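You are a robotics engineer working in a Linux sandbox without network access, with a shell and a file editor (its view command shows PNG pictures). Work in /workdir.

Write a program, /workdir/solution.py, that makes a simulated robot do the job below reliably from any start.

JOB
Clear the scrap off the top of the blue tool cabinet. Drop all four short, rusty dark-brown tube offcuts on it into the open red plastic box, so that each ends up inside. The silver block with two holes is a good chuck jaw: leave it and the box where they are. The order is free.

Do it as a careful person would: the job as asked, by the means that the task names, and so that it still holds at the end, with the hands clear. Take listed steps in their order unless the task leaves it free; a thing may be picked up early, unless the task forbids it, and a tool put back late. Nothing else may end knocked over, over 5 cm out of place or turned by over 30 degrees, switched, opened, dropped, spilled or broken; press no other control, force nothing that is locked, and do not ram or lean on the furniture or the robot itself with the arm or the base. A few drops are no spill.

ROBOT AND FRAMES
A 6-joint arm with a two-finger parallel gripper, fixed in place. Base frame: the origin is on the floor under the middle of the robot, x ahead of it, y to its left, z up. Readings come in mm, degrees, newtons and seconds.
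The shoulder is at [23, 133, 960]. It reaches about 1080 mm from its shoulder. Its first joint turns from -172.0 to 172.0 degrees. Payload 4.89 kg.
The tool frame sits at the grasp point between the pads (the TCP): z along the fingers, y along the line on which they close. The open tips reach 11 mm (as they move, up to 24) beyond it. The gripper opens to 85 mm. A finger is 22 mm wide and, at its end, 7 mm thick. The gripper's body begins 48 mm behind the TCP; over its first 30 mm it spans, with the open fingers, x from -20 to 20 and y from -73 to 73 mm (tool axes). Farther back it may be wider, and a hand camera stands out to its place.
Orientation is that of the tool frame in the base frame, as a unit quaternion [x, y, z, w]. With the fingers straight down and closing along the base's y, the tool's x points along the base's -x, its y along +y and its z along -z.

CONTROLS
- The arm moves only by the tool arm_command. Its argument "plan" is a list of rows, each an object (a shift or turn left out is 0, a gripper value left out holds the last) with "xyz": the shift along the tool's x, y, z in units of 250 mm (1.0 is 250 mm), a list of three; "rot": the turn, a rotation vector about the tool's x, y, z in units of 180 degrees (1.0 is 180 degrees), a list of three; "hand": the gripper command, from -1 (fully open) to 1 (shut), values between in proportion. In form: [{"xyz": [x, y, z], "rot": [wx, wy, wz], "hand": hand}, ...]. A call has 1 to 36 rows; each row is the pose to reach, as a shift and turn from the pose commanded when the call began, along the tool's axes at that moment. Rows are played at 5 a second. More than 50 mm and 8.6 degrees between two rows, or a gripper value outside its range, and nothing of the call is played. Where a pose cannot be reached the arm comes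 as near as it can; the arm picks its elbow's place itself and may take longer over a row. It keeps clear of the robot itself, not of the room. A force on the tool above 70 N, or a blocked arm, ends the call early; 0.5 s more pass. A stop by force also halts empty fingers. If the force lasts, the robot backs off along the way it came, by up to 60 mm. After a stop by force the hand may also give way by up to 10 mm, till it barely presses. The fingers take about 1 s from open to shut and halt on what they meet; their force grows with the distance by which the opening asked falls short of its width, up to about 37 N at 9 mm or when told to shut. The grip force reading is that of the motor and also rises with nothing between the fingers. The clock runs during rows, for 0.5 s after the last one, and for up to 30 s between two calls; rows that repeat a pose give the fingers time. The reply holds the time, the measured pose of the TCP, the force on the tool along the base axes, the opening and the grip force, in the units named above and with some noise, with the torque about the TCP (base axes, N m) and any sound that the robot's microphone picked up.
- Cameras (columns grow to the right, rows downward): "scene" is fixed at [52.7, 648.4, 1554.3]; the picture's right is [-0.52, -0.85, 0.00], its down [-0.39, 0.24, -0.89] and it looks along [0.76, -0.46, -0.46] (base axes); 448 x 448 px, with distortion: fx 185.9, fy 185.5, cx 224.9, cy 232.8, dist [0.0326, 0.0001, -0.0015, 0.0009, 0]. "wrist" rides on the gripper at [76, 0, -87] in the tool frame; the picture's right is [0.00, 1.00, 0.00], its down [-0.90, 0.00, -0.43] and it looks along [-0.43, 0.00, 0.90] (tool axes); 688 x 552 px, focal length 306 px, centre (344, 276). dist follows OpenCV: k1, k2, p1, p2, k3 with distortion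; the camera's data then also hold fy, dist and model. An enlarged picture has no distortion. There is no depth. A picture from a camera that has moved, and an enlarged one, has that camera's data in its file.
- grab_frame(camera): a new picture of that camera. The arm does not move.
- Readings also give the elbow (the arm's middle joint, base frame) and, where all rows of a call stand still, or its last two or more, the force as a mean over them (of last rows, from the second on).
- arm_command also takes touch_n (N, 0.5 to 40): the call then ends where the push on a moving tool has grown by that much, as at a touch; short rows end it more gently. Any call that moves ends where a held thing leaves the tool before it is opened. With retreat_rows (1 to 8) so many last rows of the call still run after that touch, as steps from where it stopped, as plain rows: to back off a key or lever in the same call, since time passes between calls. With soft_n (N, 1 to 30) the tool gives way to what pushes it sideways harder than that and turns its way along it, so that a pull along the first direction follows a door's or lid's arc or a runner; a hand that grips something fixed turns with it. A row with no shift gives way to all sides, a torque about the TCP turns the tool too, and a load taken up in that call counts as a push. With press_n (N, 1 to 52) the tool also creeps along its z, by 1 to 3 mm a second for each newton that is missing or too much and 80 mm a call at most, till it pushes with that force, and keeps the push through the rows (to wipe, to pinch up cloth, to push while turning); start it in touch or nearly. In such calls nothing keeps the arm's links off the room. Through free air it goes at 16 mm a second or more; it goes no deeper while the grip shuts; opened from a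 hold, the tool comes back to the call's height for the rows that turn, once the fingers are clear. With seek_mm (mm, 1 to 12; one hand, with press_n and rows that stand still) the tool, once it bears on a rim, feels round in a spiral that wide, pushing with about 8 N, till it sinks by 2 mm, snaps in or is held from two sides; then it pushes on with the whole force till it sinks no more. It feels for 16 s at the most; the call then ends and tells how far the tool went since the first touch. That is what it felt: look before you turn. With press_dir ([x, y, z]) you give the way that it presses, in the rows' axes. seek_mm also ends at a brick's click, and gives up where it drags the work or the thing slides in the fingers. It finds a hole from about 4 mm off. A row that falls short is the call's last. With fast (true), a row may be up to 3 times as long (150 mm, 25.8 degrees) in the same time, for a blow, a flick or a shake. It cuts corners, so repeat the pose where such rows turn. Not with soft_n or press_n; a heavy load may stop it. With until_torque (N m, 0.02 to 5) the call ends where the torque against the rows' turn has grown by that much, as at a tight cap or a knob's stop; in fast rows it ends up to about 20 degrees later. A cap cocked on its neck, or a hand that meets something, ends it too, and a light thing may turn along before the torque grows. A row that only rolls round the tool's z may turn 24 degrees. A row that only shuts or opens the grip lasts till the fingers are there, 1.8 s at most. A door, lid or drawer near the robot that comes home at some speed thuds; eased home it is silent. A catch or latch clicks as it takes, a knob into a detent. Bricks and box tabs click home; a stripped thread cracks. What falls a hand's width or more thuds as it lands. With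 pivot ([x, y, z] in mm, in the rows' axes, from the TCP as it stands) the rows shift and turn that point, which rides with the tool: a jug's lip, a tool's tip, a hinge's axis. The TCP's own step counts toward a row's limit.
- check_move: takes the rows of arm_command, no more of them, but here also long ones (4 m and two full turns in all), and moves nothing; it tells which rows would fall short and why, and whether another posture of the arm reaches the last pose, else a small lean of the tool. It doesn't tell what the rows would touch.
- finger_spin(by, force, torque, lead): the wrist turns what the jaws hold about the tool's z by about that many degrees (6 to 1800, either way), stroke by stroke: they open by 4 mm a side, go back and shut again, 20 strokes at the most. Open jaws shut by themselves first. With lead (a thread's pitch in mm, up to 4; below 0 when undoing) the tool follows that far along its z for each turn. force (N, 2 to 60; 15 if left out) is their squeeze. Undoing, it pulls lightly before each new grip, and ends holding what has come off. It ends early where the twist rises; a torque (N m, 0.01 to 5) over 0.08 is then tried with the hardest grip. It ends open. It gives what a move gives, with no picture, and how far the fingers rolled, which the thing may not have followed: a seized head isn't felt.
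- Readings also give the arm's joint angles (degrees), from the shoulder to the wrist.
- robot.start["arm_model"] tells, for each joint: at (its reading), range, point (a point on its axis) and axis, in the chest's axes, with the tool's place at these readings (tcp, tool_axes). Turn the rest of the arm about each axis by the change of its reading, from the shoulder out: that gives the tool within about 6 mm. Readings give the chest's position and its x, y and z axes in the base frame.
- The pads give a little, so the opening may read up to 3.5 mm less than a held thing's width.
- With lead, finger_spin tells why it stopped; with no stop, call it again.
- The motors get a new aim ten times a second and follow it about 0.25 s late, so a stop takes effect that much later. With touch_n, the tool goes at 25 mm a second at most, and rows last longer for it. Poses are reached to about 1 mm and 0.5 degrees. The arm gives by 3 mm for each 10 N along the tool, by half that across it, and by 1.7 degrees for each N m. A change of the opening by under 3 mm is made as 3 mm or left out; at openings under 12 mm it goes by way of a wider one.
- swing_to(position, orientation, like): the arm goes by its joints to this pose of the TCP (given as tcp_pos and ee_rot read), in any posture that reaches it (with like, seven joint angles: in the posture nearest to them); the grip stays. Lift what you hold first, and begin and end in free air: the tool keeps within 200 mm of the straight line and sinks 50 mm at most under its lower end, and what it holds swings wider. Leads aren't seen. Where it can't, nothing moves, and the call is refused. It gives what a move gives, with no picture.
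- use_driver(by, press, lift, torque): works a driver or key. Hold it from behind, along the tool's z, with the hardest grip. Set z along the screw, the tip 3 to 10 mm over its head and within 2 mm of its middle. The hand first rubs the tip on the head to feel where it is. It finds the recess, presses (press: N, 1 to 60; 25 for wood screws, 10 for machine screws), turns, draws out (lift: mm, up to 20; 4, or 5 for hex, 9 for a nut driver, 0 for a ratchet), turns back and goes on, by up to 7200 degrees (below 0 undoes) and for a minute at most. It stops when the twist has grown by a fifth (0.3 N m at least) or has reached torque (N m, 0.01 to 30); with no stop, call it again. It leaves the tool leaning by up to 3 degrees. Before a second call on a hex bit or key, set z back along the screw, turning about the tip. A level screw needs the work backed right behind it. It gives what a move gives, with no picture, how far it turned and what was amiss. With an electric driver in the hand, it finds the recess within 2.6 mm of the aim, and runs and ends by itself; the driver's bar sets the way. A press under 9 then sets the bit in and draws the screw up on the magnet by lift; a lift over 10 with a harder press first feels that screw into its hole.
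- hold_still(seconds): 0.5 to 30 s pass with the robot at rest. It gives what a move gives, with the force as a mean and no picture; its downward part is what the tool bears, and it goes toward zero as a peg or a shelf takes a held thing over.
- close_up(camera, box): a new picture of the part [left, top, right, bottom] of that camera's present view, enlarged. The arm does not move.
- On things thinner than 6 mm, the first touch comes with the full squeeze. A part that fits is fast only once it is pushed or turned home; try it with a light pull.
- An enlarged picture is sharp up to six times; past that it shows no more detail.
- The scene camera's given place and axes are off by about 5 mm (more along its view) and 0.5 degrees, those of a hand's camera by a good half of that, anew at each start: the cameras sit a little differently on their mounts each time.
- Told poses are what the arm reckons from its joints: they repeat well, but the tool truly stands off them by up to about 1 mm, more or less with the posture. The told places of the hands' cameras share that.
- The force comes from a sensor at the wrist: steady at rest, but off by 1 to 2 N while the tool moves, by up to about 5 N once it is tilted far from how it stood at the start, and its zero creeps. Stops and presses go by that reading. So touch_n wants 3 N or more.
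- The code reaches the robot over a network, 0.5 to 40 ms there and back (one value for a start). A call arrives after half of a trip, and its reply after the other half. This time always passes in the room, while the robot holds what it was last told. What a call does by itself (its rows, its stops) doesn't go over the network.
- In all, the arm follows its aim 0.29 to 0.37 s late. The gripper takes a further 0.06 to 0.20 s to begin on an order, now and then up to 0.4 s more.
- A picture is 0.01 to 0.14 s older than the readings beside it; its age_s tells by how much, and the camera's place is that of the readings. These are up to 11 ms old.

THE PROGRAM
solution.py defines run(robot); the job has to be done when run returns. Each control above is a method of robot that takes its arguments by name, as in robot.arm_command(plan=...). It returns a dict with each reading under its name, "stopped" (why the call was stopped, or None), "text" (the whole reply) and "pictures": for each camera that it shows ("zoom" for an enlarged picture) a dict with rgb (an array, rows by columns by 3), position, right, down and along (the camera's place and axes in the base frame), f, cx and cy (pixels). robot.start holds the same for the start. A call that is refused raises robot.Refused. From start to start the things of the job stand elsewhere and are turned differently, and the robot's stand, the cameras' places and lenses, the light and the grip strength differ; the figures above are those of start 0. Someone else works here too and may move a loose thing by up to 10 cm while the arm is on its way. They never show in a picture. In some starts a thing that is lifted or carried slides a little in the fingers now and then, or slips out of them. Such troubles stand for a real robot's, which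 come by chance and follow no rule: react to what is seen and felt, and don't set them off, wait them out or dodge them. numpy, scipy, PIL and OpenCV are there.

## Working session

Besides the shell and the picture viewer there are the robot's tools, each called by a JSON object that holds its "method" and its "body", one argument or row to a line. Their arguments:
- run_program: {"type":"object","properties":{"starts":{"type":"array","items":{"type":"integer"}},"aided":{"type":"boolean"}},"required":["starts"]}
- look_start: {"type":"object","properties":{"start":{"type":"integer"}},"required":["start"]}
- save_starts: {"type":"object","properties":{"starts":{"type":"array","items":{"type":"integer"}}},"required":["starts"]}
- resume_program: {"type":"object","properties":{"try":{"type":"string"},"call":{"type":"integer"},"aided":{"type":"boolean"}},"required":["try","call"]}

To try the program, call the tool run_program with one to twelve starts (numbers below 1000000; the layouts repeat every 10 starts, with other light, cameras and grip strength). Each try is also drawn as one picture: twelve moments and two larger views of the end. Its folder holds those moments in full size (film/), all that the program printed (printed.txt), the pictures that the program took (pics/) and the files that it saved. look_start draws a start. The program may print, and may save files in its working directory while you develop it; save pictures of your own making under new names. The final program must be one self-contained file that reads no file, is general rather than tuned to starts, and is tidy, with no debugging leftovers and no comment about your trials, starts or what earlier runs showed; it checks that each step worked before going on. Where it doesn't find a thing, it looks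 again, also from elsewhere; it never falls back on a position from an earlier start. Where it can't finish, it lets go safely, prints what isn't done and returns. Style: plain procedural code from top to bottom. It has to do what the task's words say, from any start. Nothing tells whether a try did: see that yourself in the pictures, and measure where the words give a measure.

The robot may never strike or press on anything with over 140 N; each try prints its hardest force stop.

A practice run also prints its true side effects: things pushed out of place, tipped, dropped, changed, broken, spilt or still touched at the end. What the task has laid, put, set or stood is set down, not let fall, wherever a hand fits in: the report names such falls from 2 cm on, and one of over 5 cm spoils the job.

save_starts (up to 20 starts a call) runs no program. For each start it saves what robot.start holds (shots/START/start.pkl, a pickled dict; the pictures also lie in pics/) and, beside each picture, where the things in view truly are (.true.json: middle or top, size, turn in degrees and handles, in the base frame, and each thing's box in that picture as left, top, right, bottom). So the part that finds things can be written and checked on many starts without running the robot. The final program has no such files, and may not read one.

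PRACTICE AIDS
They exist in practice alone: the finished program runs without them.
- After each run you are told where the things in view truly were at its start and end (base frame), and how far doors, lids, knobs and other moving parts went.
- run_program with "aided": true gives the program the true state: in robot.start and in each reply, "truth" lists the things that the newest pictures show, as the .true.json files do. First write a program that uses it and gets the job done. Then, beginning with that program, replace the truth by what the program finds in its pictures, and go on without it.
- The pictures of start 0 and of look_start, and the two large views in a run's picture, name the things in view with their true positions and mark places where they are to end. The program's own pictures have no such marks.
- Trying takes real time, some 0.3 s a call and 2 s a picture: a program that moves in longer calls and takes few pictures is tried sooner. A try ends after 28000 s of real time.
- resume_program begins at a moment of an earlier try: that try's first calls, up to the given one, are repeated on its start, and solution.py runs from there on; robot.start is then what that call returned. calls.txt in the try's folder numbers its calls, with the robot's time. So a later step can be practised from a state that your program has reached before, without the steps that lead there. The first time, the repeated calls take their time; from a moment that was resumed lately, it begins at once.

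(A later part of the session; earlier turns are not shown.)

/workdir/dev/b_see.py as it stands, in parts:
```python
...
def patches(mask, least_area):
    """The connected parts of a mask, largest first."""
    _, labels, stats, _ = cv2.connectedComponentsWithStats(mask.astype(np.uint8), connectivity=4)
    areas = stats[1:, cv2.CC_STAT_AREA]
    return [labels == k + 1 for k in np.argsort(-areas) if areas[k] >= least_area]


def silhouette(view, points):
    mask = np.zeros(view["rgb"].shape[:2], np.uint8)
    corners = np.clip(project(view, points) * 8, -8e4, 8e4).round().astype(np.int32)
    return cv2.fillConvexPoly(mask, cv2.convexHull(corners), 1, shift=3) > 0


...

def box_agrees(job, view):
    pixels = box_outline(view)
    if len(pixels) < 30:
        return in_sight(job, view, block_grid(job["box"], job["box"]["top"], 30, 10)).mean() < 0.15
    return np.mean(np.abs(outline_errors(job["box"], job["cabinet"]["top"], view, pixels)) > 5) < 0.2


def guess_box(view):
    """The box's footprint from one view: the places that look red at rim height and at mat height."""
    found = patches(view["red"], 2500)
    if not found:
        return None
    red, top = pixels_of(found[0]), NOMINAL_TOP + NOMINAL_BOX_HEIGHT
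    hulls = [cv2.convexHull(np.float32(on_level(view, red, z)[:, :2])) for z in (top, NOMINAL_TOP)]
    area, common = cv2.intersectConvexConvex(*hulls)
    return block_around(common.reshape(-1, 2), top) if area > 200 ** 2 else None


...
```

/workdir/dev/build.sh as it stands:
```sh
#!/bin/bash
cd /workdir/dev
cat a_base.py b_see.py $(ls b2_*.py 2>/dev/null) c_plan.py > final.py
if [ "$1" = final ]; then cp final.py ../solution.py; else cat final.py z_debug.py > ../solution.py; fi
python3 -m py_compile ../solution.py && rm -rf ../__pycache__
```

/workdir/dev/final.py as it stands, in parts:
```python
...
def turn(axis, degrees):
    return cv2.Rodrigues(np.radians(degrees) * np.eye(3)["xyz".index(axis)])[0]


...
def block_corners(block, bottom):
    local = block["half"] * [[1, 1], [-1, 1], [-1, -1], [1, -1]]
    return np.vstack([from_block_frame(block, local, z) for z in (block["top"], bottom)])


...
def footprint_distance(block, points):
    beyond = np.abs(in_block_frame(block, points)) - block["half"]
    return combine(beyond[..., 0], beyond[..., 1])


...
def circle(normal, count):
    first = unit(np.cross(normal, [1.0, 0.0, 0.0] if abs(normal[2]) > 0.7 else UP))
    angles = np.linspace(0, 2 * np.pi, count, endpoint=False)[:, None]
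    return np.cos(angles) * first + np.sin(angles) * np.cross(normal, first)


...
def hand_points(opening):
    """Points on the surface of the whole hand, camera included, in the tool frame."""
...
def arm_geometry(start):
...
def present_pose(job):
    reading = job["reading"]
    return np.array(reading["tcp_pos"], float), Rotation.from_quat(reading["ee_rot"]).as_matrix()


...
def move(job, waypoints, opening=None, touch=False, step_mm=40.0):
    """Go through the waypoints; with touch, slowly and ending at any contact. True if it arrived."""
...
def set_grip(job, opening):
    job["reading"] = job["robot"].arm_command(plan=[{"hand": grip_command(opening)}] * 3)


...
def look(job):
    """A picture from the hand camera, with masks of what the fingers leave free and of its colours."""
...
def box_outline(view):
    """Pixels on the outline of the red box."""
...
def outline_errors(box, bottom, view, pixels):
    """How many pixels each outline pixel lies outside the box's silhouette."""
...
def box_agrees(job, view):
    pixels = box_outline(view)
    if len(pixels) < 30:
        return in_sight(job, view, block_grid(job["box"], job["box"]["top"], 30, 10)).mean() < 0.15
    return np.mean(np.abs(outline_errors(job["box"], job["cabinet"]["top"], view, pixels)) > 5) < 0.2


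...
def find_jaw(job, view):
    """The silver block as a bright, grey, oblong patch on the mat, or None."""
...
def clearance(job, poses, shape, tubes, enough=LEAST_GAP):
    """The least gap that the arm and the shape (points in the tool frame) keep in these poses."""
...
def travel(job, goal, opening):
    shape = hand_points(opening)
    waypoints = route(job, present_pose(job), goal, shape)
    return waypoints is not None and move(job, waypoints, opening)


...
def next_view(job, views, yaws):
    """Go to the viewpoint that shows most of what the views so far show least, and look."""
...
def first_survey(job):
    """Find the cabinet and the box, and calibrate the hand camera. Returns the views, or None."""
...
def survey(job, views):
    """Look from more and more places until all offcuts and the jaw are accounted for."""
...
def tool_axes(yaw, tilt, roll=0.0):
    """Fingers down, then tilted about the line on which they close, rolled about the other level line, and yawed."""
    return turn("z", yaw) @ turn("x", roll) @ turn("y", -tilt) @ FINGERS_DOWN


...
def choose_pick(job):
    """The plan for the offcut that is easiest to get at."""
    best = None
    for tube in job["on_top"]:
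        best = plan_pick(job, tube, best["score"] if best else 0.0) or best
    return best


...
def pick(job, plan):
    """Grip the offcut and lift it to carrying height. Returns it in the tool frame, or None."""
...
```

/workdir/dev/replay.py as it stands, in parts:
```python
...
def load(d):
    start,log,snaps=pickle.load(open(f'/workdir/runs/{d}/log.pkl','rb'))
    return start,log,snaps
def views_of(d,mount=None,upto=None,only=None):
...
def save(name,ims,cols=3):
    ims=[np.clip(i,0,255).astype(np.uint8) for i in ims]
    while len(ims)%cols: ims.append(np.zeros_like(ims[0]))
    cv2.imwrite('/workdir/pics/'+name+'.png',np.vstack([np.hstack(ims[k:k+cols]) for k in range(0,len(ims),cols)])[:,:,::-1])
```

```bash
cd /workdir/dev; python3 - <<'E'
exec(open('replay.py').read())
ims=[]
for d,k in (('008_start2',58),('008_start4',26),('008_start4',79),('008_start6',26),('008_start8',42),('008_start9',76)):
    start,log,snaps=load(d); sn=[s for n,s in snaps if n<k][-1]
    job,views,_=views_of(d,sn['mount'],only=[k]); job.update(sn); v=views[0]
    px=box_outline(v); e=outline_errors(job['box'],job['cabinet']['top'],v,px) if len(px) else np.array([])
    j=find_jaw(job,v)
    print(d,len(px),box_agrees(job,v),np.quantile(e,[.05,.25,.5,.75,.95]) if len(e) else '',j and j['centre'],job['jaw']['centre'])
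    im=v['rgb'].copy()
    for p,x in zip(px,e): cv2.circle(im,tuple(map(int,p)),2,(0,255,0) if abs(x)<5 else (255,255,0),-1)
    ims.append(im)
save('a',ims)
start,log,snaps=load('008_start3')
job,views,_=views_of('008_start3',snaps[0][1]['mount'],only=[33,35,37,39,43,45])
save('b',[v['rgb'] for v in views])
E
```

```text
008_start2 116 False [-8.1 -5.1 -3.4 -1.7  1.7] None [614.9  39.1]
008_start4 110 False [-7.7 -5.8 -4.   0.6  0.8] None [585.2  38.4]
008_start4 61 False [-7.6 -6.8 -4.9 -4.8 -4.6] None [585.3  40. ]
008_start6 32 False [-13.   -9.8  -1.5  -1.4  -1.2] None [729.   42.7]
008_start8 51 False [-7.3 -7.  -6.5 -5.1 -4.8] None [735.4  -9.7]
008_start9 46 False [-22.9 -10.   -6.   -0.5   0.7] None [699.  74.]
```

View /workdir/pics/a.png

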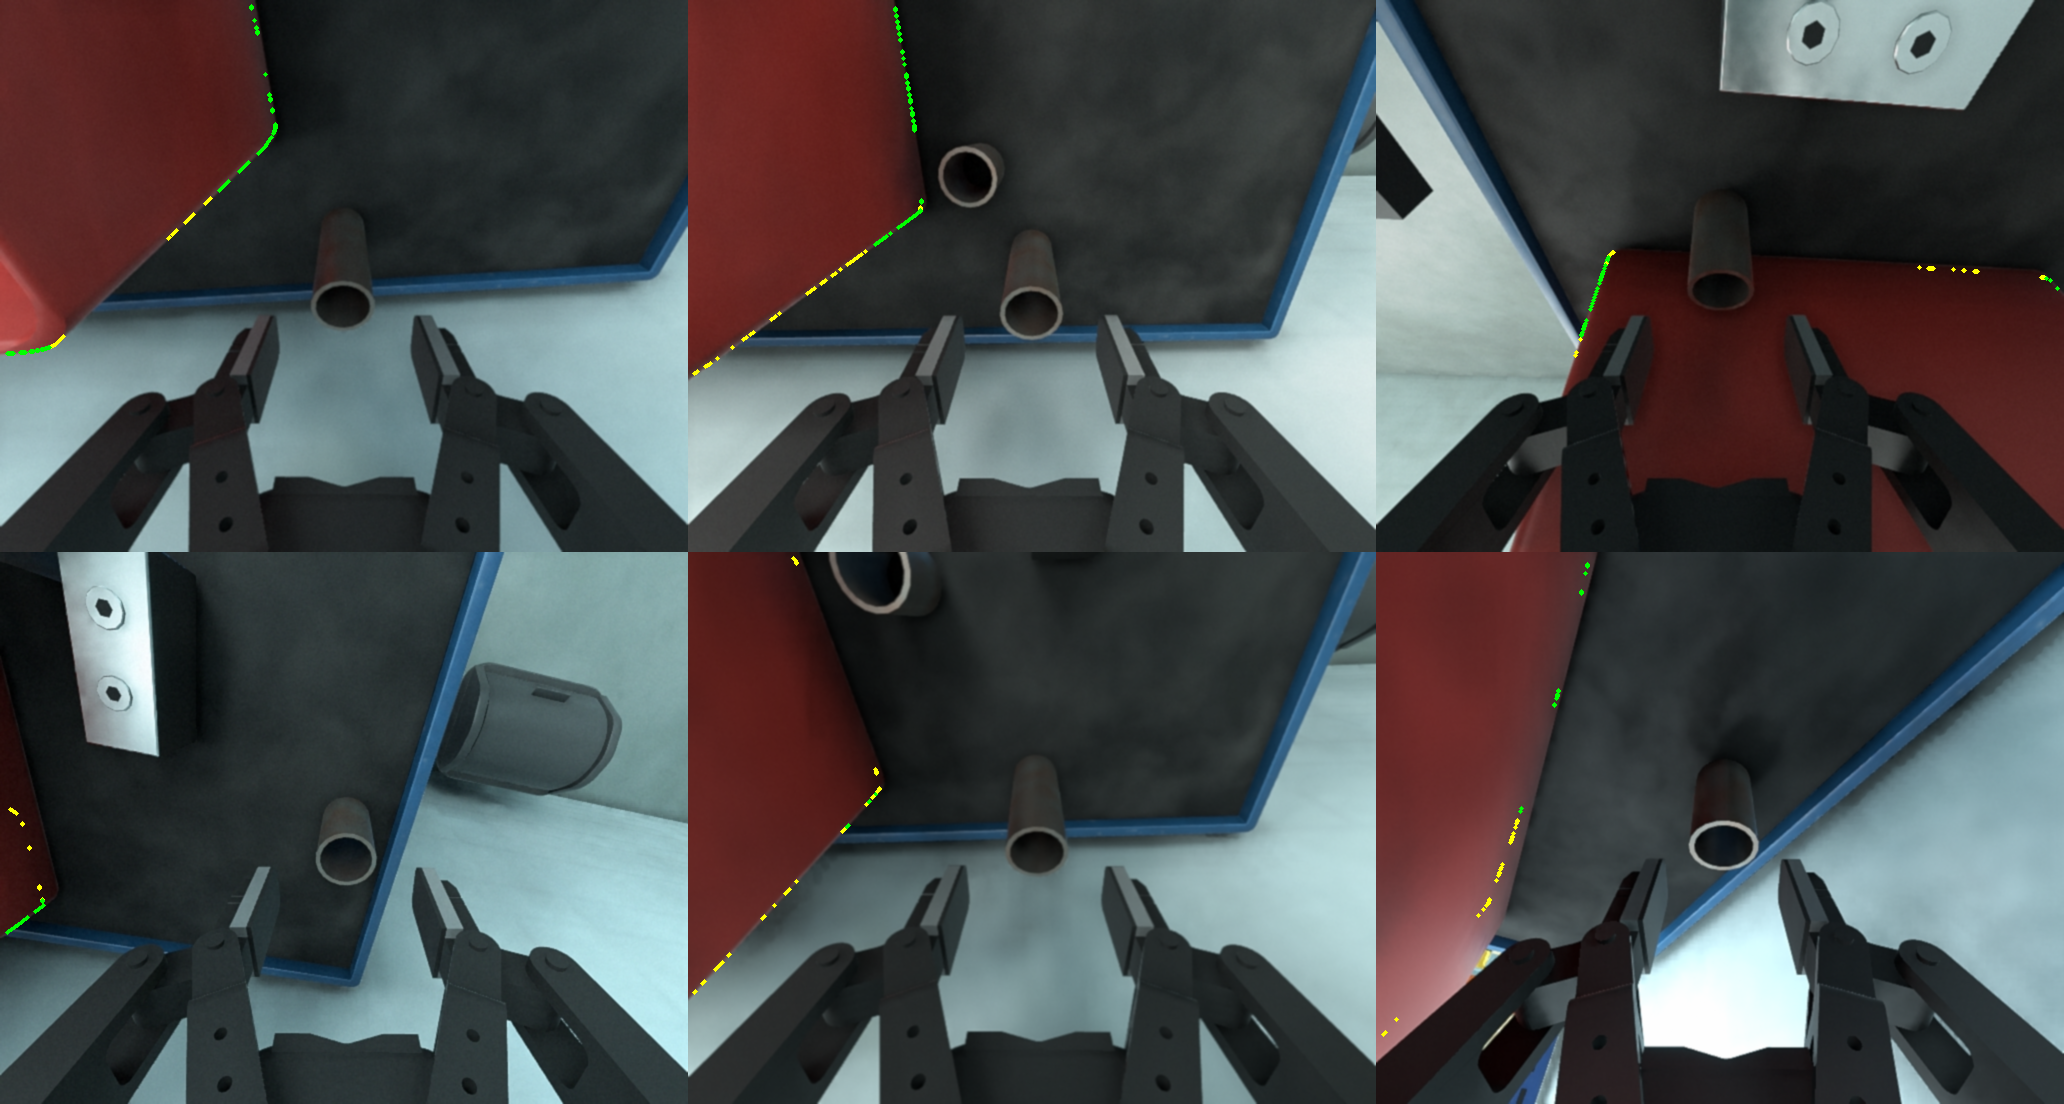

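View /workdir/pics/b.png

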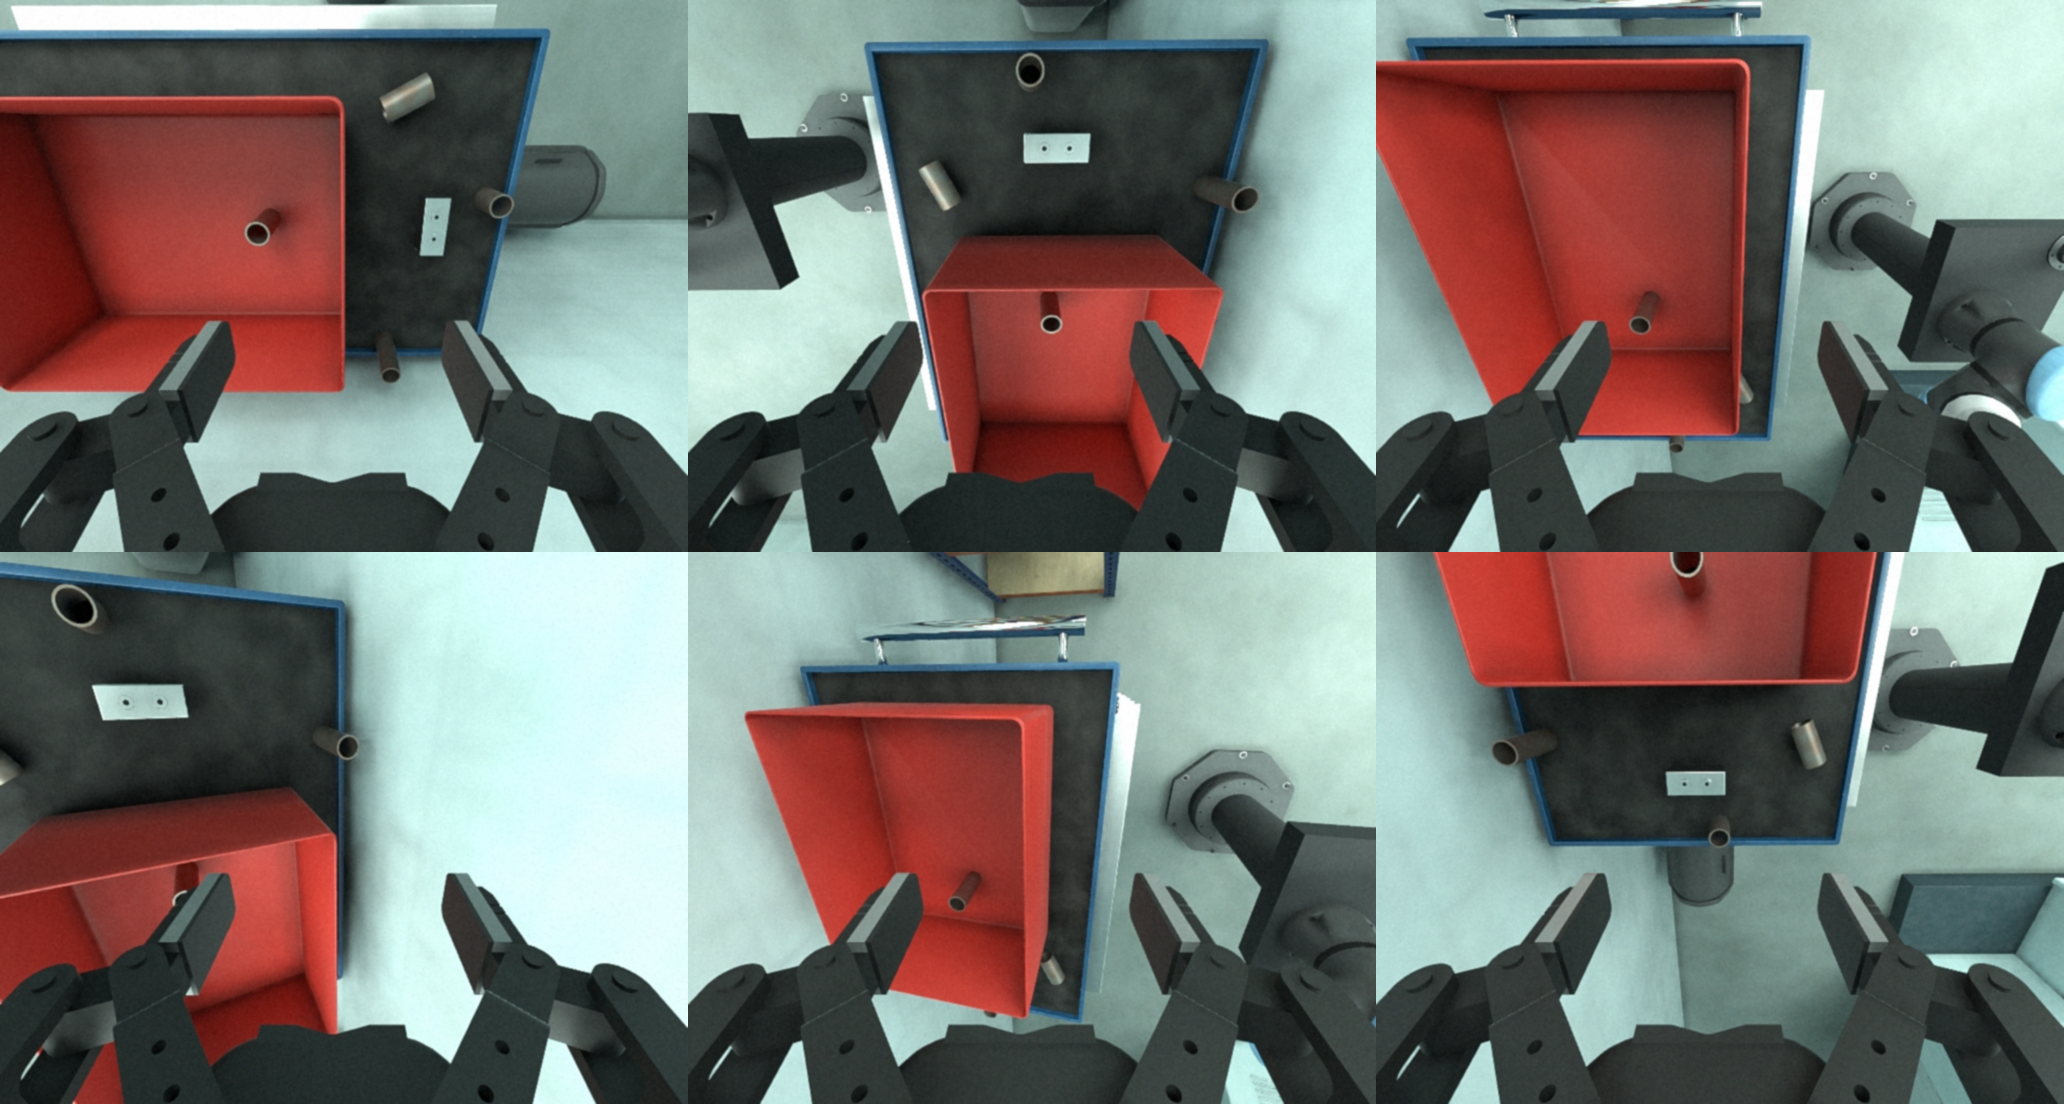

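```bash
cd /workdir; grep -v "grab_frame" runs/008_start3/log.txt | cut -c1-200 | sed -n '77,86p'; cd dev; python3 - <<'E'
s=open('b_see.py').read()
i=s.index('def box_agrees'); j=s.index('def guess_box')
s=s[:i]+'''def box_agrees(job, view):
    """Whether the box is still where it was: red where it should show, and no red around it."""
    box, bottom = job["box"], job["cabinet"]["top"]
    core = silhouette(view, block_corners(dict(box, half=box["half"] - 12, top=box["top"] - 10), bottom + 10))
    shell = silhouette(view, block_corners(dict(box, half=box["half"] + 8, top=box["top"] + 8), bottom - 4))
    red = (patches(view["red"], 1000) or [np.zeros_like(core)])[0]
    missing = core & view["free"] & ~(view["rgb"][..., 0] > 1.1 * view["rgb"][..., 1])
    return (red & ~shell).sum() < 400 and missing.sum() < 3000 + 0.1 * core.sum()


'''+s[j:]
open('b_see.py','w').write(s)
E
./build.sh
cat > t12.py <<'E'
exec(open('replay.py').read())
import sys,os
def ctx(d):
    start,log,snaps=load(d)
    job,views,_=views_of(d,snaps[0][1]['mount'])
    for v in views:
        sn=([s for n,s in snaps if n<v['call']] or [snaps[0][1]])[-1]; job.update(sn); job['reading']=v['reading']
        yield job,v
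if __name__=='__main__':
  for d in sys.argv[1:]:
    bad=[];det=[]
    for job,v in ctx(d):
        if not box_agrees(job,v): bad.append(v['call'])
        b=job['box']; det.append(np.mean([not box_agrees(dict(job,box=dict(b,centre=b['centre']+s)),v) for s in ([25,0],[-25,0],[0,25],[0,-25])]))
    print(d,'false alarms',bad,'detect 25mm',np.mean(det).round(2))
E
python3 t12.py 008_start{2,4,6,8,9}
```

```text
  #77 t=203.7 rows=3  tcp=[955.5, 27.6, 1034.3] w=29.9 g=36.6 f=[-0.4, -1.0, 0.5]  
  #78 t=205.4 rows=11  tcp=[934.2, 22.3, 1135.0] w=0.0 g=26.9 f=[0.5, -0.8, 0.0] stopped in row 6: the held thing left the tool; the commanded pose is now the measured one 
  #79 t=207.4 rows=3  tcp=[934.2, 22.2, 1134.7] w=58.0 g=0.1 f=[0.5, -1.0, -0.1]  
  #80 t=209.2 rows=6  tcp=[886.0, 12.7, 1245.4] w=58.0 g=0.0 f=[0.0, -1.0, 0.3]  
  #81 t=211.5 rows=6  tcp=[709.9, -41.5, 1305.5] w=85.3 g=0.2 f=[0.4, -0.6, 0.1]  
  #83 t=215.1 rows=13  tcp=[715.8, 23.4, 1306.0] w=85.3 g=0.1 f=[-0.2, -0.2, 0.1]  
take_stock (0.7s) top S[ 956.3   32.2 1007.4]L91 | in S[ 743.5 -250.2  988.8]L54 S[ 745.6 -146.1  999.8]L76 | box [ 756.4 -238.6   -0.1  147.2  198.  1133.4] jaw [749.2  80.1]
  #85 t=222.2 rows=26  tcp=[635.0, -319.5, 1306.7] w=85.3 g=0.1 f=[0.0, -0.8, 0.3]  
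take_stock (0.6s) top S[ 956.3   32.2 1007.4]L91 | in S[ 743.8 -250.5  988.7]L53 S[ 745.5 -145.8 1000.2]L76 | box [ 756.5 -239.3   -0.   147.2  198.  1133.4] jaw [749.2  80.1]
  #87 t=229.1 rows=26  tcp=[835.5, 23.1, 1312.9] w=85.3 g=0.0 f=[-0.7, -0.8, 0.2]  
008_start2 false alarms [] detect 25mm 0.56
008_start4 false alarms [93] detect 25mm 0.62
008_start6 false alarms [65, 81] detect 25mm 0.59
008_start8 false alarms [42] detect 25mm 0.56
008_start9 false alarms [] detect 25mm 0.49
```

```bash
cd /workdir/dev; cat > x_scatter.py <<'E'

# practice only: tips offcuts over in varied places and saves labelled views
import pickle as _pk
def run(robot):
    class P:
        start = robot.start; Refused = robot.Refused; log = []
        def __getattr__(self, name):
            def call(**kw):
                r = getattr(robot, name)(**kw); P.log.append((name, kw, r)); return r
            return call
    rng = np.random.default_rng(int(abs(robot.start["pictures"]["wrist"]["rgb"].sum())) % 100000)
    job = {"robot": P(), "reading": robot.start, "arm": arm_geometry(robot.start), "mount": np.zeros(6),
           "cabinet": None, "box": None, "jaw": None, "on_top": [], "in_box": [], "lifted": 0, "failed": []}
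    views = first_survey(job); survey(job, views)
    dropped = 0
    for _ in range(6):
        if dropped >= 3: break
        plan = choose_pick(job)
        if plan is None: break
        held = pick(job, plan)
        if not held:
            survey(job, []); continue
        p, a = present_pose(job)
        if dropped == 0:
            goal = (np.array([job["box"]["centre"][0] - 40, job["box"]["centre"][1] + rng.uniform(-60, 100), p[2]]), tool_axes(0, held["tilt"] + 25))
        else:
            goal = (p + [0, 0, -rng.uniform(0, 30)], a)
        if dropped < 2:
            goal = (goal[0], goal[1] @ turn("y", -20))
        move(job, [goal]); set_grip(job, 85); dropped += 1
        print("dropped at", present_pose(job)[0].round())
    mark = len(P.log); vs = []
    for k in range(4):
        vs += next_view(job, vs, (0, 45, -45, 90, -90))
    truth = P.log[-1][2].get("truth")
    seen = {}
    for name, kw, r in P.log[mark:]:
        if name == "grab_frame":
            t = r["truth"]
            for th in (t if isinstance(t, list) else t["things"]): seen[tuple(np.round(th["centre"]))] = th
    for th in seen.values():
        if "offcut" in th["name"] and th["tilt"] > 30 and footprint_distance(job["box"], np.array(th["centre"])) > 0:
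            c = np.array(th["centre"], float)
            for dz in (235, 150):
                pose = (c + [0, 0, dz], tool_axes(rng.uniform(-60, 60), rng.choice([0, 10, 20])))
                if clearance(job, [pose], hand_points(58), job["on_top"]) > 15 and travel(job, pose, 58): look(job)
            move(job, [(present_pose(job)[0] * [1, 1, 0] + [-30, 0, 1230], present_pose(job)[1])])
    def strip(v):
        if isinstance(v, list): return [strip(x) for x in v]
        if isinstance(v, dict): return {k: strip(x) for k, x in v.items() if k not in ("rings", "view", "views")}
        return v
    _pk.dump((robot.start, P.log, [(mark, {k: strip(v) for k, v in job.items() if k not in ("robot", "reading")})]), open("log.pkl", "wb"))
E
cat final.py x_scatter.py > ../solution.py
```

```text
(no output)
```

{"method": "run_program", "body": {
  "starts": [20,21,22,24,25,26,27,28],
  "aided": true
}}

```text
start 20: the program ran to its end; ended at 305 s after 124 calls; force stops 0; side effects: none; picture: runs/009_start20/film.png
truly, at the start (base frame, mm): rusty offcut middle [743.0, 9.0, 985.0], turned 22.0 degrees; scrap box middle [760.0, -246.0, 1045.0], turned 0.0 degrees; rusty offcut middle [576.0, 48.0, 989.0], turned -63.0 degrees; rusty offcut middle [657.0, 165.0, 1005.0], turned -90.0 degrees; rusty offcut middle [611.0, 167.0, 997.0], turned -4.0 degrees
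truly, at the end (base frame, mm): rusty offcut middle [743.0, 9.0, 985.0], turned 22.0 degrees; scrap box middle [760.0, -246.0, 1045.0], turned 0.0 degrees; rusty offcut middle [650.0, 8.0, 975.0], turned -51.0 degrees; rusty offcut middle [640.0, 66.0, 975.0], turned 144.0 degrees; soft chuck jaw middle [750.0, 74.0, 980.0], turned 0.0 degrees; top tool cabinet drawer middle [661.0, -150.0, 872.0], slid to 0.0 (shut 0.0, open 375.0)
truly, parts that move: top tool cabinet drawer slides from 0 (shut) to 375 (open) mm: 0 at the start, 0 to 0 on the way, 0 at the end; second tool cabinet drawer slides from 0 (shut) to 375 (open) mm: 0 at the start, 0 to 0 on the way, 0 at the end; third tool cabinet drawer slides from 0 (shut) to 375 (open) mm: 0 at the start, 0 to 0 on the way, 0 at the end
dropped at [ 718. -175. 1220.]
dropped at [ 670.  138. 1233.]

start 21: the program ran to its end; ended at 109 s after 44 calls; force stops 0; side effects: offcut is still touched; offcut was dropped, not set down; picture: runs/009_start21/film.png
truly, at the start (base frame, mm): rusty offcut middle [864.0, 208.0, 985.0], turned -98.0 degrees; scrap box middle [814.0, -230.0, 1045.0], turned 0.0 degrees; rusty offcut middle [563.0, 45.0, 989.0], turned -176.0 degrees; rusty offcut middle [939.0, 205.0, 1005.0], turned -158.0 degrees; rusty offcut middle [569.0, 128.0, 997.0], turned -8.0 degrees
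truly, at the end (base frame, mm): rusty offcut middle [774.0, 182.0, 985.0], turned -105.0 degrees; scrap box middle [814.0, -230.0, 1045.0], turned 0.0 degrees; rusty offcut middle [826.0, -179.0, 979.0], turned -127.0 degrees; rusty offcut middle [939.0, 205.0, 1005.0], turned -158.0 degrees
truly, parts that move: top tool cabinet drawer slides from 0 (shut) to 375 (open) mm: 0 at the start, 0 to 0 on the way, -0 at the end; second tool cabinet drawer slides from 0 (shut) to 375 (open) mm: 0 at the start, 0 to 0 on the way, 0 at the end; third tool cabinet drawer slides from 0 (shut) to 375 (open) mm: 0 at the start, 0 to 0 on the way, 0 at the end; fourth tool cabinet drawer slides from 0 (shut) to 375 (open) mm: 0 at the start, 0 to 0 on the way, 0 at the end
dropped at [ 774. -143. 1203.]
dropped at [ 586.  104. 1205.]
dropped at [ 772.  183. 1176.]

start 22: the program ran to its end; ended at 291 s after 114 calls; force stops 0; side effects: none; picture: runs/009_start22/film.png
truly, at the start (base frame, mm): rusty offcut middle [750.0, 137.0, 985.0], turned 172.0 degrees; scrap box middle [625.0, -280.0, 1045.0], turned 0.0 degrees; rusty offcut middle [597.0, 88.0, 989.0], turned 22.0 degrees; rusty offcut middle [834.0, -46.0, 1005.0], turned -90.0 degrees; rusty offcut middle [577.0, 159.0, 997.0], turned 73.0 degrees
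truly, at the end (base frame, mm): scrap box middle [625.0, -280.0, 1045.0], turned 0.0 degrees; rusty offcut middle [597.0, 88.0, 989.0], turned 22.0 degrees; rusty offcut middle [834.0, -46.0, 1005.0], turned -90.0 degrees; rusty offcut middle [594.0, 131.0, 975.0], turned 138.0 degrees; soft chuck jaw middle [615.0, 40.0, 980.0], turned 0.0 degrees
truly, parts that move: top tool cabinet drawer slides from 0 (shut) to 375 (open) mm: 0 at the start, 0 to 0 on the way, 0 at the end; second tool cabinet drawer slides from 0 (shut) to 375 (open) mm: 0 at the start, 0 to 0 on the way, 0 at the end; third tool cabinet drawer slides from 0 (shut) to 375 (open) mm: 0 at the start, 0 to 0 on the way, 0 at the end
dropped at [ 586. -273. 1203.]
dropped at [ 584.  131. 1204.]

start 24: the program ran to its end; ended at 148 s after 65 calls; force stops 0; side effects: none; picture: runs/009_start24/film.png
truly, at the start (base frame, mm): rusty offcut middle [753.0, -43.0, 985.0], turned -91.0 degrees; scrap box middle [632.0, -282.0, 1045.0], turned 180.0 degrees; rusty offcut middle [553.0, -51.0, 989.0], turned 175.0 degrees; rusty offcut middle [811.0, -11.0, 1005.0], turned -161.0 degrees; rusty offcut middle [509.0, 18.0, 997.0], turned -110.0 degrees; soft chuck jaw middle [586.0, 40.0, 980.0], turned 0.0 degrees
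truly, at the end (base frame, mm): rusty offcut middle [582.0, -61.0, 985.0], turned -102.0 degrees; scrap box middle [632.0, -282.0, 1045.0], turned 180.0 degrees; rusty offcut middle [553.0, -51.0, 989.0], turned 175.0 degrees; rusty offcut middle [685.0, 101.0, 975.0], turned 9.0 degrees; rusty offcut middle [611.0, 34.0, 1015.0], turned 167.0 degrees; soft chuck jaw middle [586.0, 40.0, 980.0], turned 0.0 degrees; top tool cabinet drawer middle [561.0, -150.0, 872.0], slid to 0.0 (shut 0.0, open 375.0)
truly, parts that move: top tool cabinet drawer slides from 0 (shut) to 375 (open) mm: 0 at the start, 0 to 0 on the way, 0 at the end; second tool cabinet drawer slides from 0 (shut) to 375 (open) mm: 0 at the start, 0 to 0 on the way, 0 at the end; third tool cabinet drawer slides from 0 (shut) to 375 (open) mm: 0 at the start, 0 to 0 on the way, 0 at the end; fourth tool cabinet drawer slides from 0 (shut) to 375 (open) mm: 0 at the start, 0 to 0 on the way, 0 at the end
dropped at [ 574. -138. 1213.]
dropped at [ 789.  -29. 1202.]

start 25: the program ran to its end; ended at 188 s after 83 calls; force stops 0; side effects: none; picture: runs/009_start25/film.png
truly, at the start (base frame, mm): rusty offcut middle [797.0, 187.0, 985.0], turned -66.0 degrees; scrap box middle [747.0, -230.0, 1045.0], turned 0.0 degrees; rusty offcut middle [544.0, 163.0, 989.0], turned -117.0 degrees; rusty offcut middle [717.0, 143.0, 1005.0], turned -119.0 degrees; rusty offcut middle [621.0, 50.0, 997.0], turned 3.0 degrees
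truly, at the end (base frame, mm): rusty offcut middle [764.0, 155.0, 975.0], turned -69.0 degrees; scrap box middle [747.0, -230.0, 1045.0], turned 0.0 degrees; rusty offcut middle [767.0, -239.0, 979.0], turned -100.0 degrees; rusty offcut middle [621.0, 69.0, 975.0], turned 53.0 degrees; rusty offcut middle [594.0, 14.0, 975.0], turned -25.0 degrees; soft chuck jaw middle [738.0, 90.0, 980.0], turned 0.0 degrees; top tool cabinet drawer middle [611.0, -100.0, 872.0], slid to 0.0 (shut 0.0, open 375.0)
truly, parts that move: top tool cabinet drawer slides from 0 (shut) to 375 (open) mm: 0 at the start, 0 to 0 on the way, 0 at the end; second tool cabinet drawer slides from 0 (shut) to 375 (open) mm: 0 at the start, 0 to 0 on the way, 0 at the end; third tool cabinet drawer slides from 0 (shut) to 375 (open) mm: 0 at the start, 0 to 0 on the way, 0 at the end; fourth tool cabinet drawer slides from 0 (shut) to 375 (open) mm: 0 at the start, 0 to 0 on the way, 0 at the end
dropped at [ 704. -232. 1204.]
dropped at [ 786.  158. 1201.]
dropped at [ 698.  104. 1214.]

start 26: the program ran to its end; ended at 184 s after 84 calls; force stops 0; side effects: none; picture: runs/009_start26/film.png
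truly, at the start (base frame, mm): rusty offcut middle [797.0, 150.0, 985.0], turned 16.0 degrees; scrap box middle [753.0, -241.0, 1045.0], turned -180.0 degrees; rusty offcut middle [546.0, -105.0, 989.0], turned 45.0 degrees; rusty offcut middle [690.0, -4.0, 1005.0], turned -175.0 degrees; rusty offcut middle [526.0, -17.0, 997.0], turned 31.0 degrees
truly, at the end (base frame, mm): rusty offcut middle [720.0, -207.0, 979.0], turned 90.0 degrees; scrap box middle [753.0, -241.0, 1045.0], turned -180.0 degrees; rusty offcut middle [546.0, -105.0, 989.0], turned 45.0 degrees; rusty offcut middle [690.0, -4.0, 1005.0], turned -175.0 degrees; rusty offcut middle [523.0, 37.0, 997.0], turned 41.0 degrees; soft chuck jaw middle [728.0, 40.0, 980.0], turned 0.0 degrees; top tool cabinet drawer middle [611.0, -150.0, 872.0], slid to 0.0 (shut 0.0, open 375.0)
truly, parts that move: top tool cabinet drawer slides from 0 (shut) to 375 (open) mm: 0 at the start, 0 to 0 on the way, 0 at the end; second tool cabinet drawer slides from 0 (shut) to 375 (open) mm: 0 at the start, 0 to 0 on the way, 0 at the end; third tool cabinet drawer slides from 0 (shut) to 375 (open) mm: 0 at the start, 0 to 0 on the way, 0 at the end; fourth tool cabinet drawer slides from 0 (shut) to 375 (open) mm: 0 at the start, 0 to 0 on the way, 0 at the end
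dropped at [ 710. -203. 1204.]
dropped at [ 547.  -30. 1201.]
dropped at [ 524.   37. 1197.]

start 27: the program ran to its end; ended at 132 s after 53 calls; force stops 0; side effects: offcut on the floor; picture: runs/009_start27/film.png
truly, at the start (base frame, mm): rusty offcut middle [714.0, -19.0, 985.0], turned 45.0 degrees; scrap box middle [826.0, -330.0, 1045.0], turned 0.0 degrees; rusty offcut middle [563.0, -283.0, 989.0], turned 144.0 degrees; rusty offcut middle [801.0, -66.0, 1005.0], turned -156.0 degrees; rusty offcut middle [589.0, 8.0, 997.0], turned 166.0 degrees
truly, at the end (base frame, mm): rusty offcut middle [721.0, -49.0, 985.0], turned 37.0 degrees; scrap box middle [826.0, -330.0, 1045.0], turned 0.0 degrees; rusty offcut middle [801.0, -66.0, 1005.0], turned -156.0 degrees; rusty offcut middle [297.0, 116.0, 15.0], turned -130.0 degrees
truly, parts that move: top tool cabinet drawer slides from 0 (shut) to 375 (open) mm: 0 at the start, 0 to 0 on the way, -0 at the end; second tool cabinet drawer slides from 0 (shut) to 375 (open) mm: 0 at the start, 0 to 0 on the way, 0 at the end; third tool cabinet drawer slides from 0 (shut) to 375 (open) mm: 0 at the start, 0 to 0 on the way, 0 at the end; fourth tool cabinet drawer slides from 0 (shut) to 375 (open) mm: 0 at the start, 0 to 0 on the way, 0 at the end
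dropped at [ 784. -240. 1204.]
dropped at [ 607.  -13. 1200.]
dropped at [ 721.  -48. 1202.]

start 28: the program ran to its end; ended at 120 s after 48 calls; force stops 0; side effects: offcut on the floor; picture: runs/009_start28/film.png
truly, at the start (base frame, mm): rusty offcut middle [780.0, -88.0, 985.0], turned -26.0 degrees; scrap box middle [705.0, -293.0, 1045.0], turned -87.0 degrees; rusty offcut middle [625.0, 74.0, 989.0], turned -156.0 degrees; rusty offcut middle [891.0, -27.0, 1005.0], turned -49.0 degrees; rusty offcut middle [626.0, -2.0, 997.0], turned -63.0 degrees
truly, at the end (base frame, mm): rusty offcut middle [780.0, -88.0, 985.0], turned -26.0 degrees; scrap box middle [705.0, -293.0, 1045.0], turned -87.0 degrees; rusty offcut middle [326.0, 103.0, 15.0], turned -101.0 degrees; rusty offcut middle [633.0, 77.0, 975.0], turned 61.0 degrees; rusty offcut middle [740.0, -318.0, 979.0], turned 34.0 degrees; soft chuck jaw middle [735.0, -10.0, 980.0], turned 0.0 degrees
truly, parts that move: top tool cabinet drawer slides from 0 (shut) to 375 (open) mm: 0 at the start, 0 to 0 on the way, -0 at the end; second tool cabinet drawer slides from 0 (shut) to 375 (open) mm: 0 at the start, 0 to 0 on the way, 0 at the end; third tool cabinet drawer slides from 0 (shut) to 375 (open) mm: 0 at the start, 0 to 0 on the way, 0 at the end; fifth tool cabinet drawer slides from 0 (shut) to 375 (open) mm: 0 at the start, 0 to 0 on the way, 0 at the end; fourth tool cabinet drawer slides from 0 (shut) to 375 (open) mm: 0 at the start, 0 to 0 on the way, 0 at the end
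dropped at [ 664. -324. 1217.]
dropped at [ 634.   44. 1175.]
dropped at [ 800.  -23. 1214.]
```

```bash
cd /workdir/dev; python3 - <<'E'
exec(open('replay.py').read())
for s in (20,21,22,24,25,26,27,28):
    start,log,snaps=load(f'009_start{s}'); print('==',s); g=None
    for k,(n,kw,r) in enumerate(log,1):
        if n!='arm_command': continue
        if len(kw['plan'])==3 and kw['plan'][0].get('hand')==1: g=r; print('  grip',k,r['time'],r['tcp_pos'],r['grip_width'],end='')
        elif r['stopped']: print('  STOP',k,r['time'],r['tcp_pos'],r['grip_width'],r['stopped'][:50],[x for x in r if x not in start],end='')
        elif len(kw['plan'])==3 and kw['plan'][0].get('hand')==-1: print('  open',k,r['time'],end='')
        else: continue
        print()
E
```

```text
== 20
  grip 12 31.3 [575.7, 47.4, 991.2] 30.0
  STOP 13 33.7 [595.5, 27.6, 1187.9] 0.0 stopped in row 10: the held thing left the tool; t ["joints allow a turn about the tool's z of", 'stopped in row 10']
  grip 54 138.3 [610.0, 166.4, 1007.9] 29.7
  open 57 145.6
  grip 63 162.1 [656.9, 165.4, 1021.7] 29.7
  STOP 64 163.7 [661.1, 154.6, 1138.9] 0.0 stopped in row 6: the held thing left the tool; th ["joints allow a turn about the tool's z of", 'stopped in row 6']
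  grip 105 272.6 [661.6, 166.0, 1022.1] 29.7
  open 108 278.6
== 21
  grip 12 31.8 [561.4, 43.0, 993.3] 29.4
  open 15 39.2
  grip 21 55.3 [567.9, 126.5, 1004.6] 29.4
  open 24 61.5
  grip 30 78.1 [863.1, 206.9, 993.8] 30.1
  open 33 84.3
== 22
  grip 12 32.5 [748.9, 136.8, 995.2] 29.4
  open 15 40.6
  grip 21 57.5 [577.4, 159.2, 1006.9] 29.4
  open 24 63.8
  STOP 29 77.3 [597.6, 89.8, 1008.4] 57.9 stopped in row 3: the force on the tool changed by ["joints allow a turn about the tool's z of", 'stopped in row 3']
== 24
  grip 12 30.9 [507.5, 17.5, 1003.5] 30.0
  STOP 14 35.1 [573.9, -138.0, 1213.1] 0.0 stopped in row 6: the held thing left the tool; th ["joints allow a turn about the tool's z of", 'heard', 'stopped in row 6']
  open 15 37.6
  grip 21 56.4 [810.3, -11.8, 1019.2] 30.0
  open 24 62.6
  grip 30 79.3 [752.1, -41.0, 992.0] 29.7
  STOP 31 82.0 [752.1, -41.5, 1201.0] 0.0 stopped in row 11: the held thing left the tool; t ["joints allow a turn about the tool's z of", 'heard', 'stopped in row 11']
== 25
  grip 12 31.0 [620.6, 50.9, 1005.7] 30.0
  STOP 13 32.8 [629.6, 37.5, 1145.4] 0.0 stopped in row 7: the held thing left the tool; th ["joints allow a turn about the tool's z of", 'stopped in row 7']
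  grip 25 60.7 [543.9, 164.3, 991.8] 29.5
  open 28 68.5
  grip 34 85.1 [796.8, 187.8, 992.2] 29.5
  open 37 91.8
  grip 59 151.7 [696.2, 133.5, 1022.1] 29.5
  open 62 157.6
== 26
  grip 12 29.9 [525.5, -17.2, 1004.4] 30.0
  STOP 13 32.4 [549.2, -33.7, 1216.1] 0.0 stopped in row 11: the held thing left the tool; t ["joints allow a turn about the tool's z of", 'heard', 'stopped in row 11']
  grip 34 76.5 [727.3, 135.4, 992.4] 30.0
  open 37 83.7
  grip 43 100.1 [547.5, -29.9, 1004.8] 30.0
  open 46 106.2
  grip 68 158.1 [503.7, 59.7, 1005.5] 30.0
  open 71 163.9
== 27
  grip 21 50.9 [573.0, -379.8, 993.0] 30.0
  open 24 58.4
  grip 30 74.8 [588.6, 8.7, 1006.7] 29.5
  open 33 81.7
  grip 39 97.2 [713.0, -18.4, 993.7] 29.5
  open 42 103.6
== 28
  grip 12 30.9 [625.5, -2.4, 1003.8] 29.9
  open 15 38.4
  grip 21 55.2 [625.1, 73.0, 989.9] 29.9
  open 24 61.7
  grip 30 78.3 [889.9, -28.0, 1028.3] 29.6
  open 33 84.6
  STOP 42 108.3 [359.8, 70.0, 514.9] 58.1 stopped in row 30: the arm was blocked (upper arm  ["joints allow a turn about the tool's z of", 'the upper arm leant on something, up to 94 N', 'hardest press of base, trunk or arm so far', 'stops so far', 'stopped in row 30']
```

View /workdir/runs/009_start21/film.png

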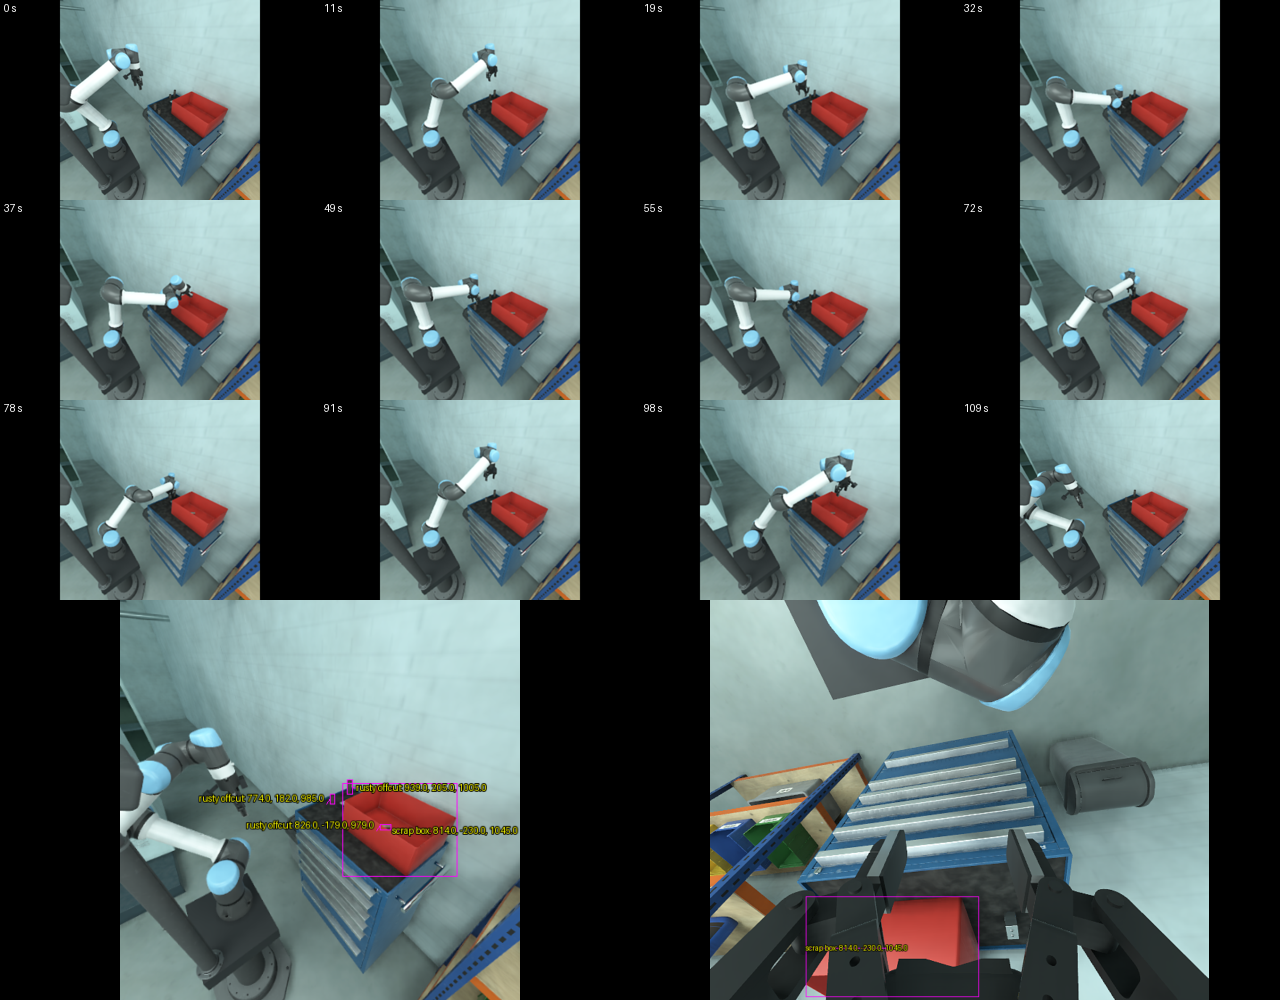

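```bash
cd /workdir/dev; cat > lying.py <<'E'
exec(open('/workdir/dev/replay.py').read())
def labelled(s):
    start,log,snaps=load(f'009_start{s}'); mark,sn=snaps[0]
    job,views,_=views_of(f'009_start{s}',sn['mount']); job.update(sn)
    for v in views:
        t=log[v['call']-1][2]['truth']; v['truth']=t if isinstance(t,list) else t['things']
    return job,views,mark
E
python3 - <<'E'
exec(open('lying.py').read())
ims=[]
for s,idx in ((20,(0,4,5)),(24,(0,1,5)),(25,(0,1,4)),(22,(0,4,5))):
    job,views,mark=labelled(s); views=[v for v in views if v['call']>mark]
    if s==24: print(views[0]['truth'])
    ims+=[views[i]['rgb'][:420] for i in idx]
save('a',ims)
E
```

```text
[{'name': 'rusty offcut', 'centre': [582.0, -61.0, 985.0], 'size': [30.0, 30.0, 50.0], 'yaw': -102.0, 'tilt': 0, 'foot_top_z': [960.0, 1010.0]}, {'name': 'scrap box', 'centre': [632.0, -282.0, 1045.0], 'size': [300.0, 400.0, 170.0], 'yaw': 180.0, 'tilt': 0, 'foot_top_z': [960.0, 1130.0]}, {'name': 'rusty offcut', 'centre': [553.0, -51.0, 989.0], 'size': [30.0, 30.0, 58.0], 'yaw': 175.0, 'tilt': 0, 'foot_top_z': [960.0, 1018.0]}, {'name': 'rusty offcut', 'centre': [685.0, 101.0, 975.0], 'size': [30.0, 30.0, 90.0], 'yaw': 9.0, 'tilt': 90, 'foot_top_z': [955.0, 995.0]}, {'name': 'rusty offcut', 'centre': [611.0, 34.0, 1015.0], 'size': [30.0, 30.0, 74.0], 'yaw': 167.0, 'tilt': 90, 'foot_top_z': [998.0, 1032.0]}, {'name': 'soft chuck jaw', 'centre': [586.0, 40.0, 980.0], 'size': [78.0, 32.0, 40.0], 'yaw': 0.0, 'tilt': 0, 'foot_top_z': [960.0, 1000.0]}]
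```

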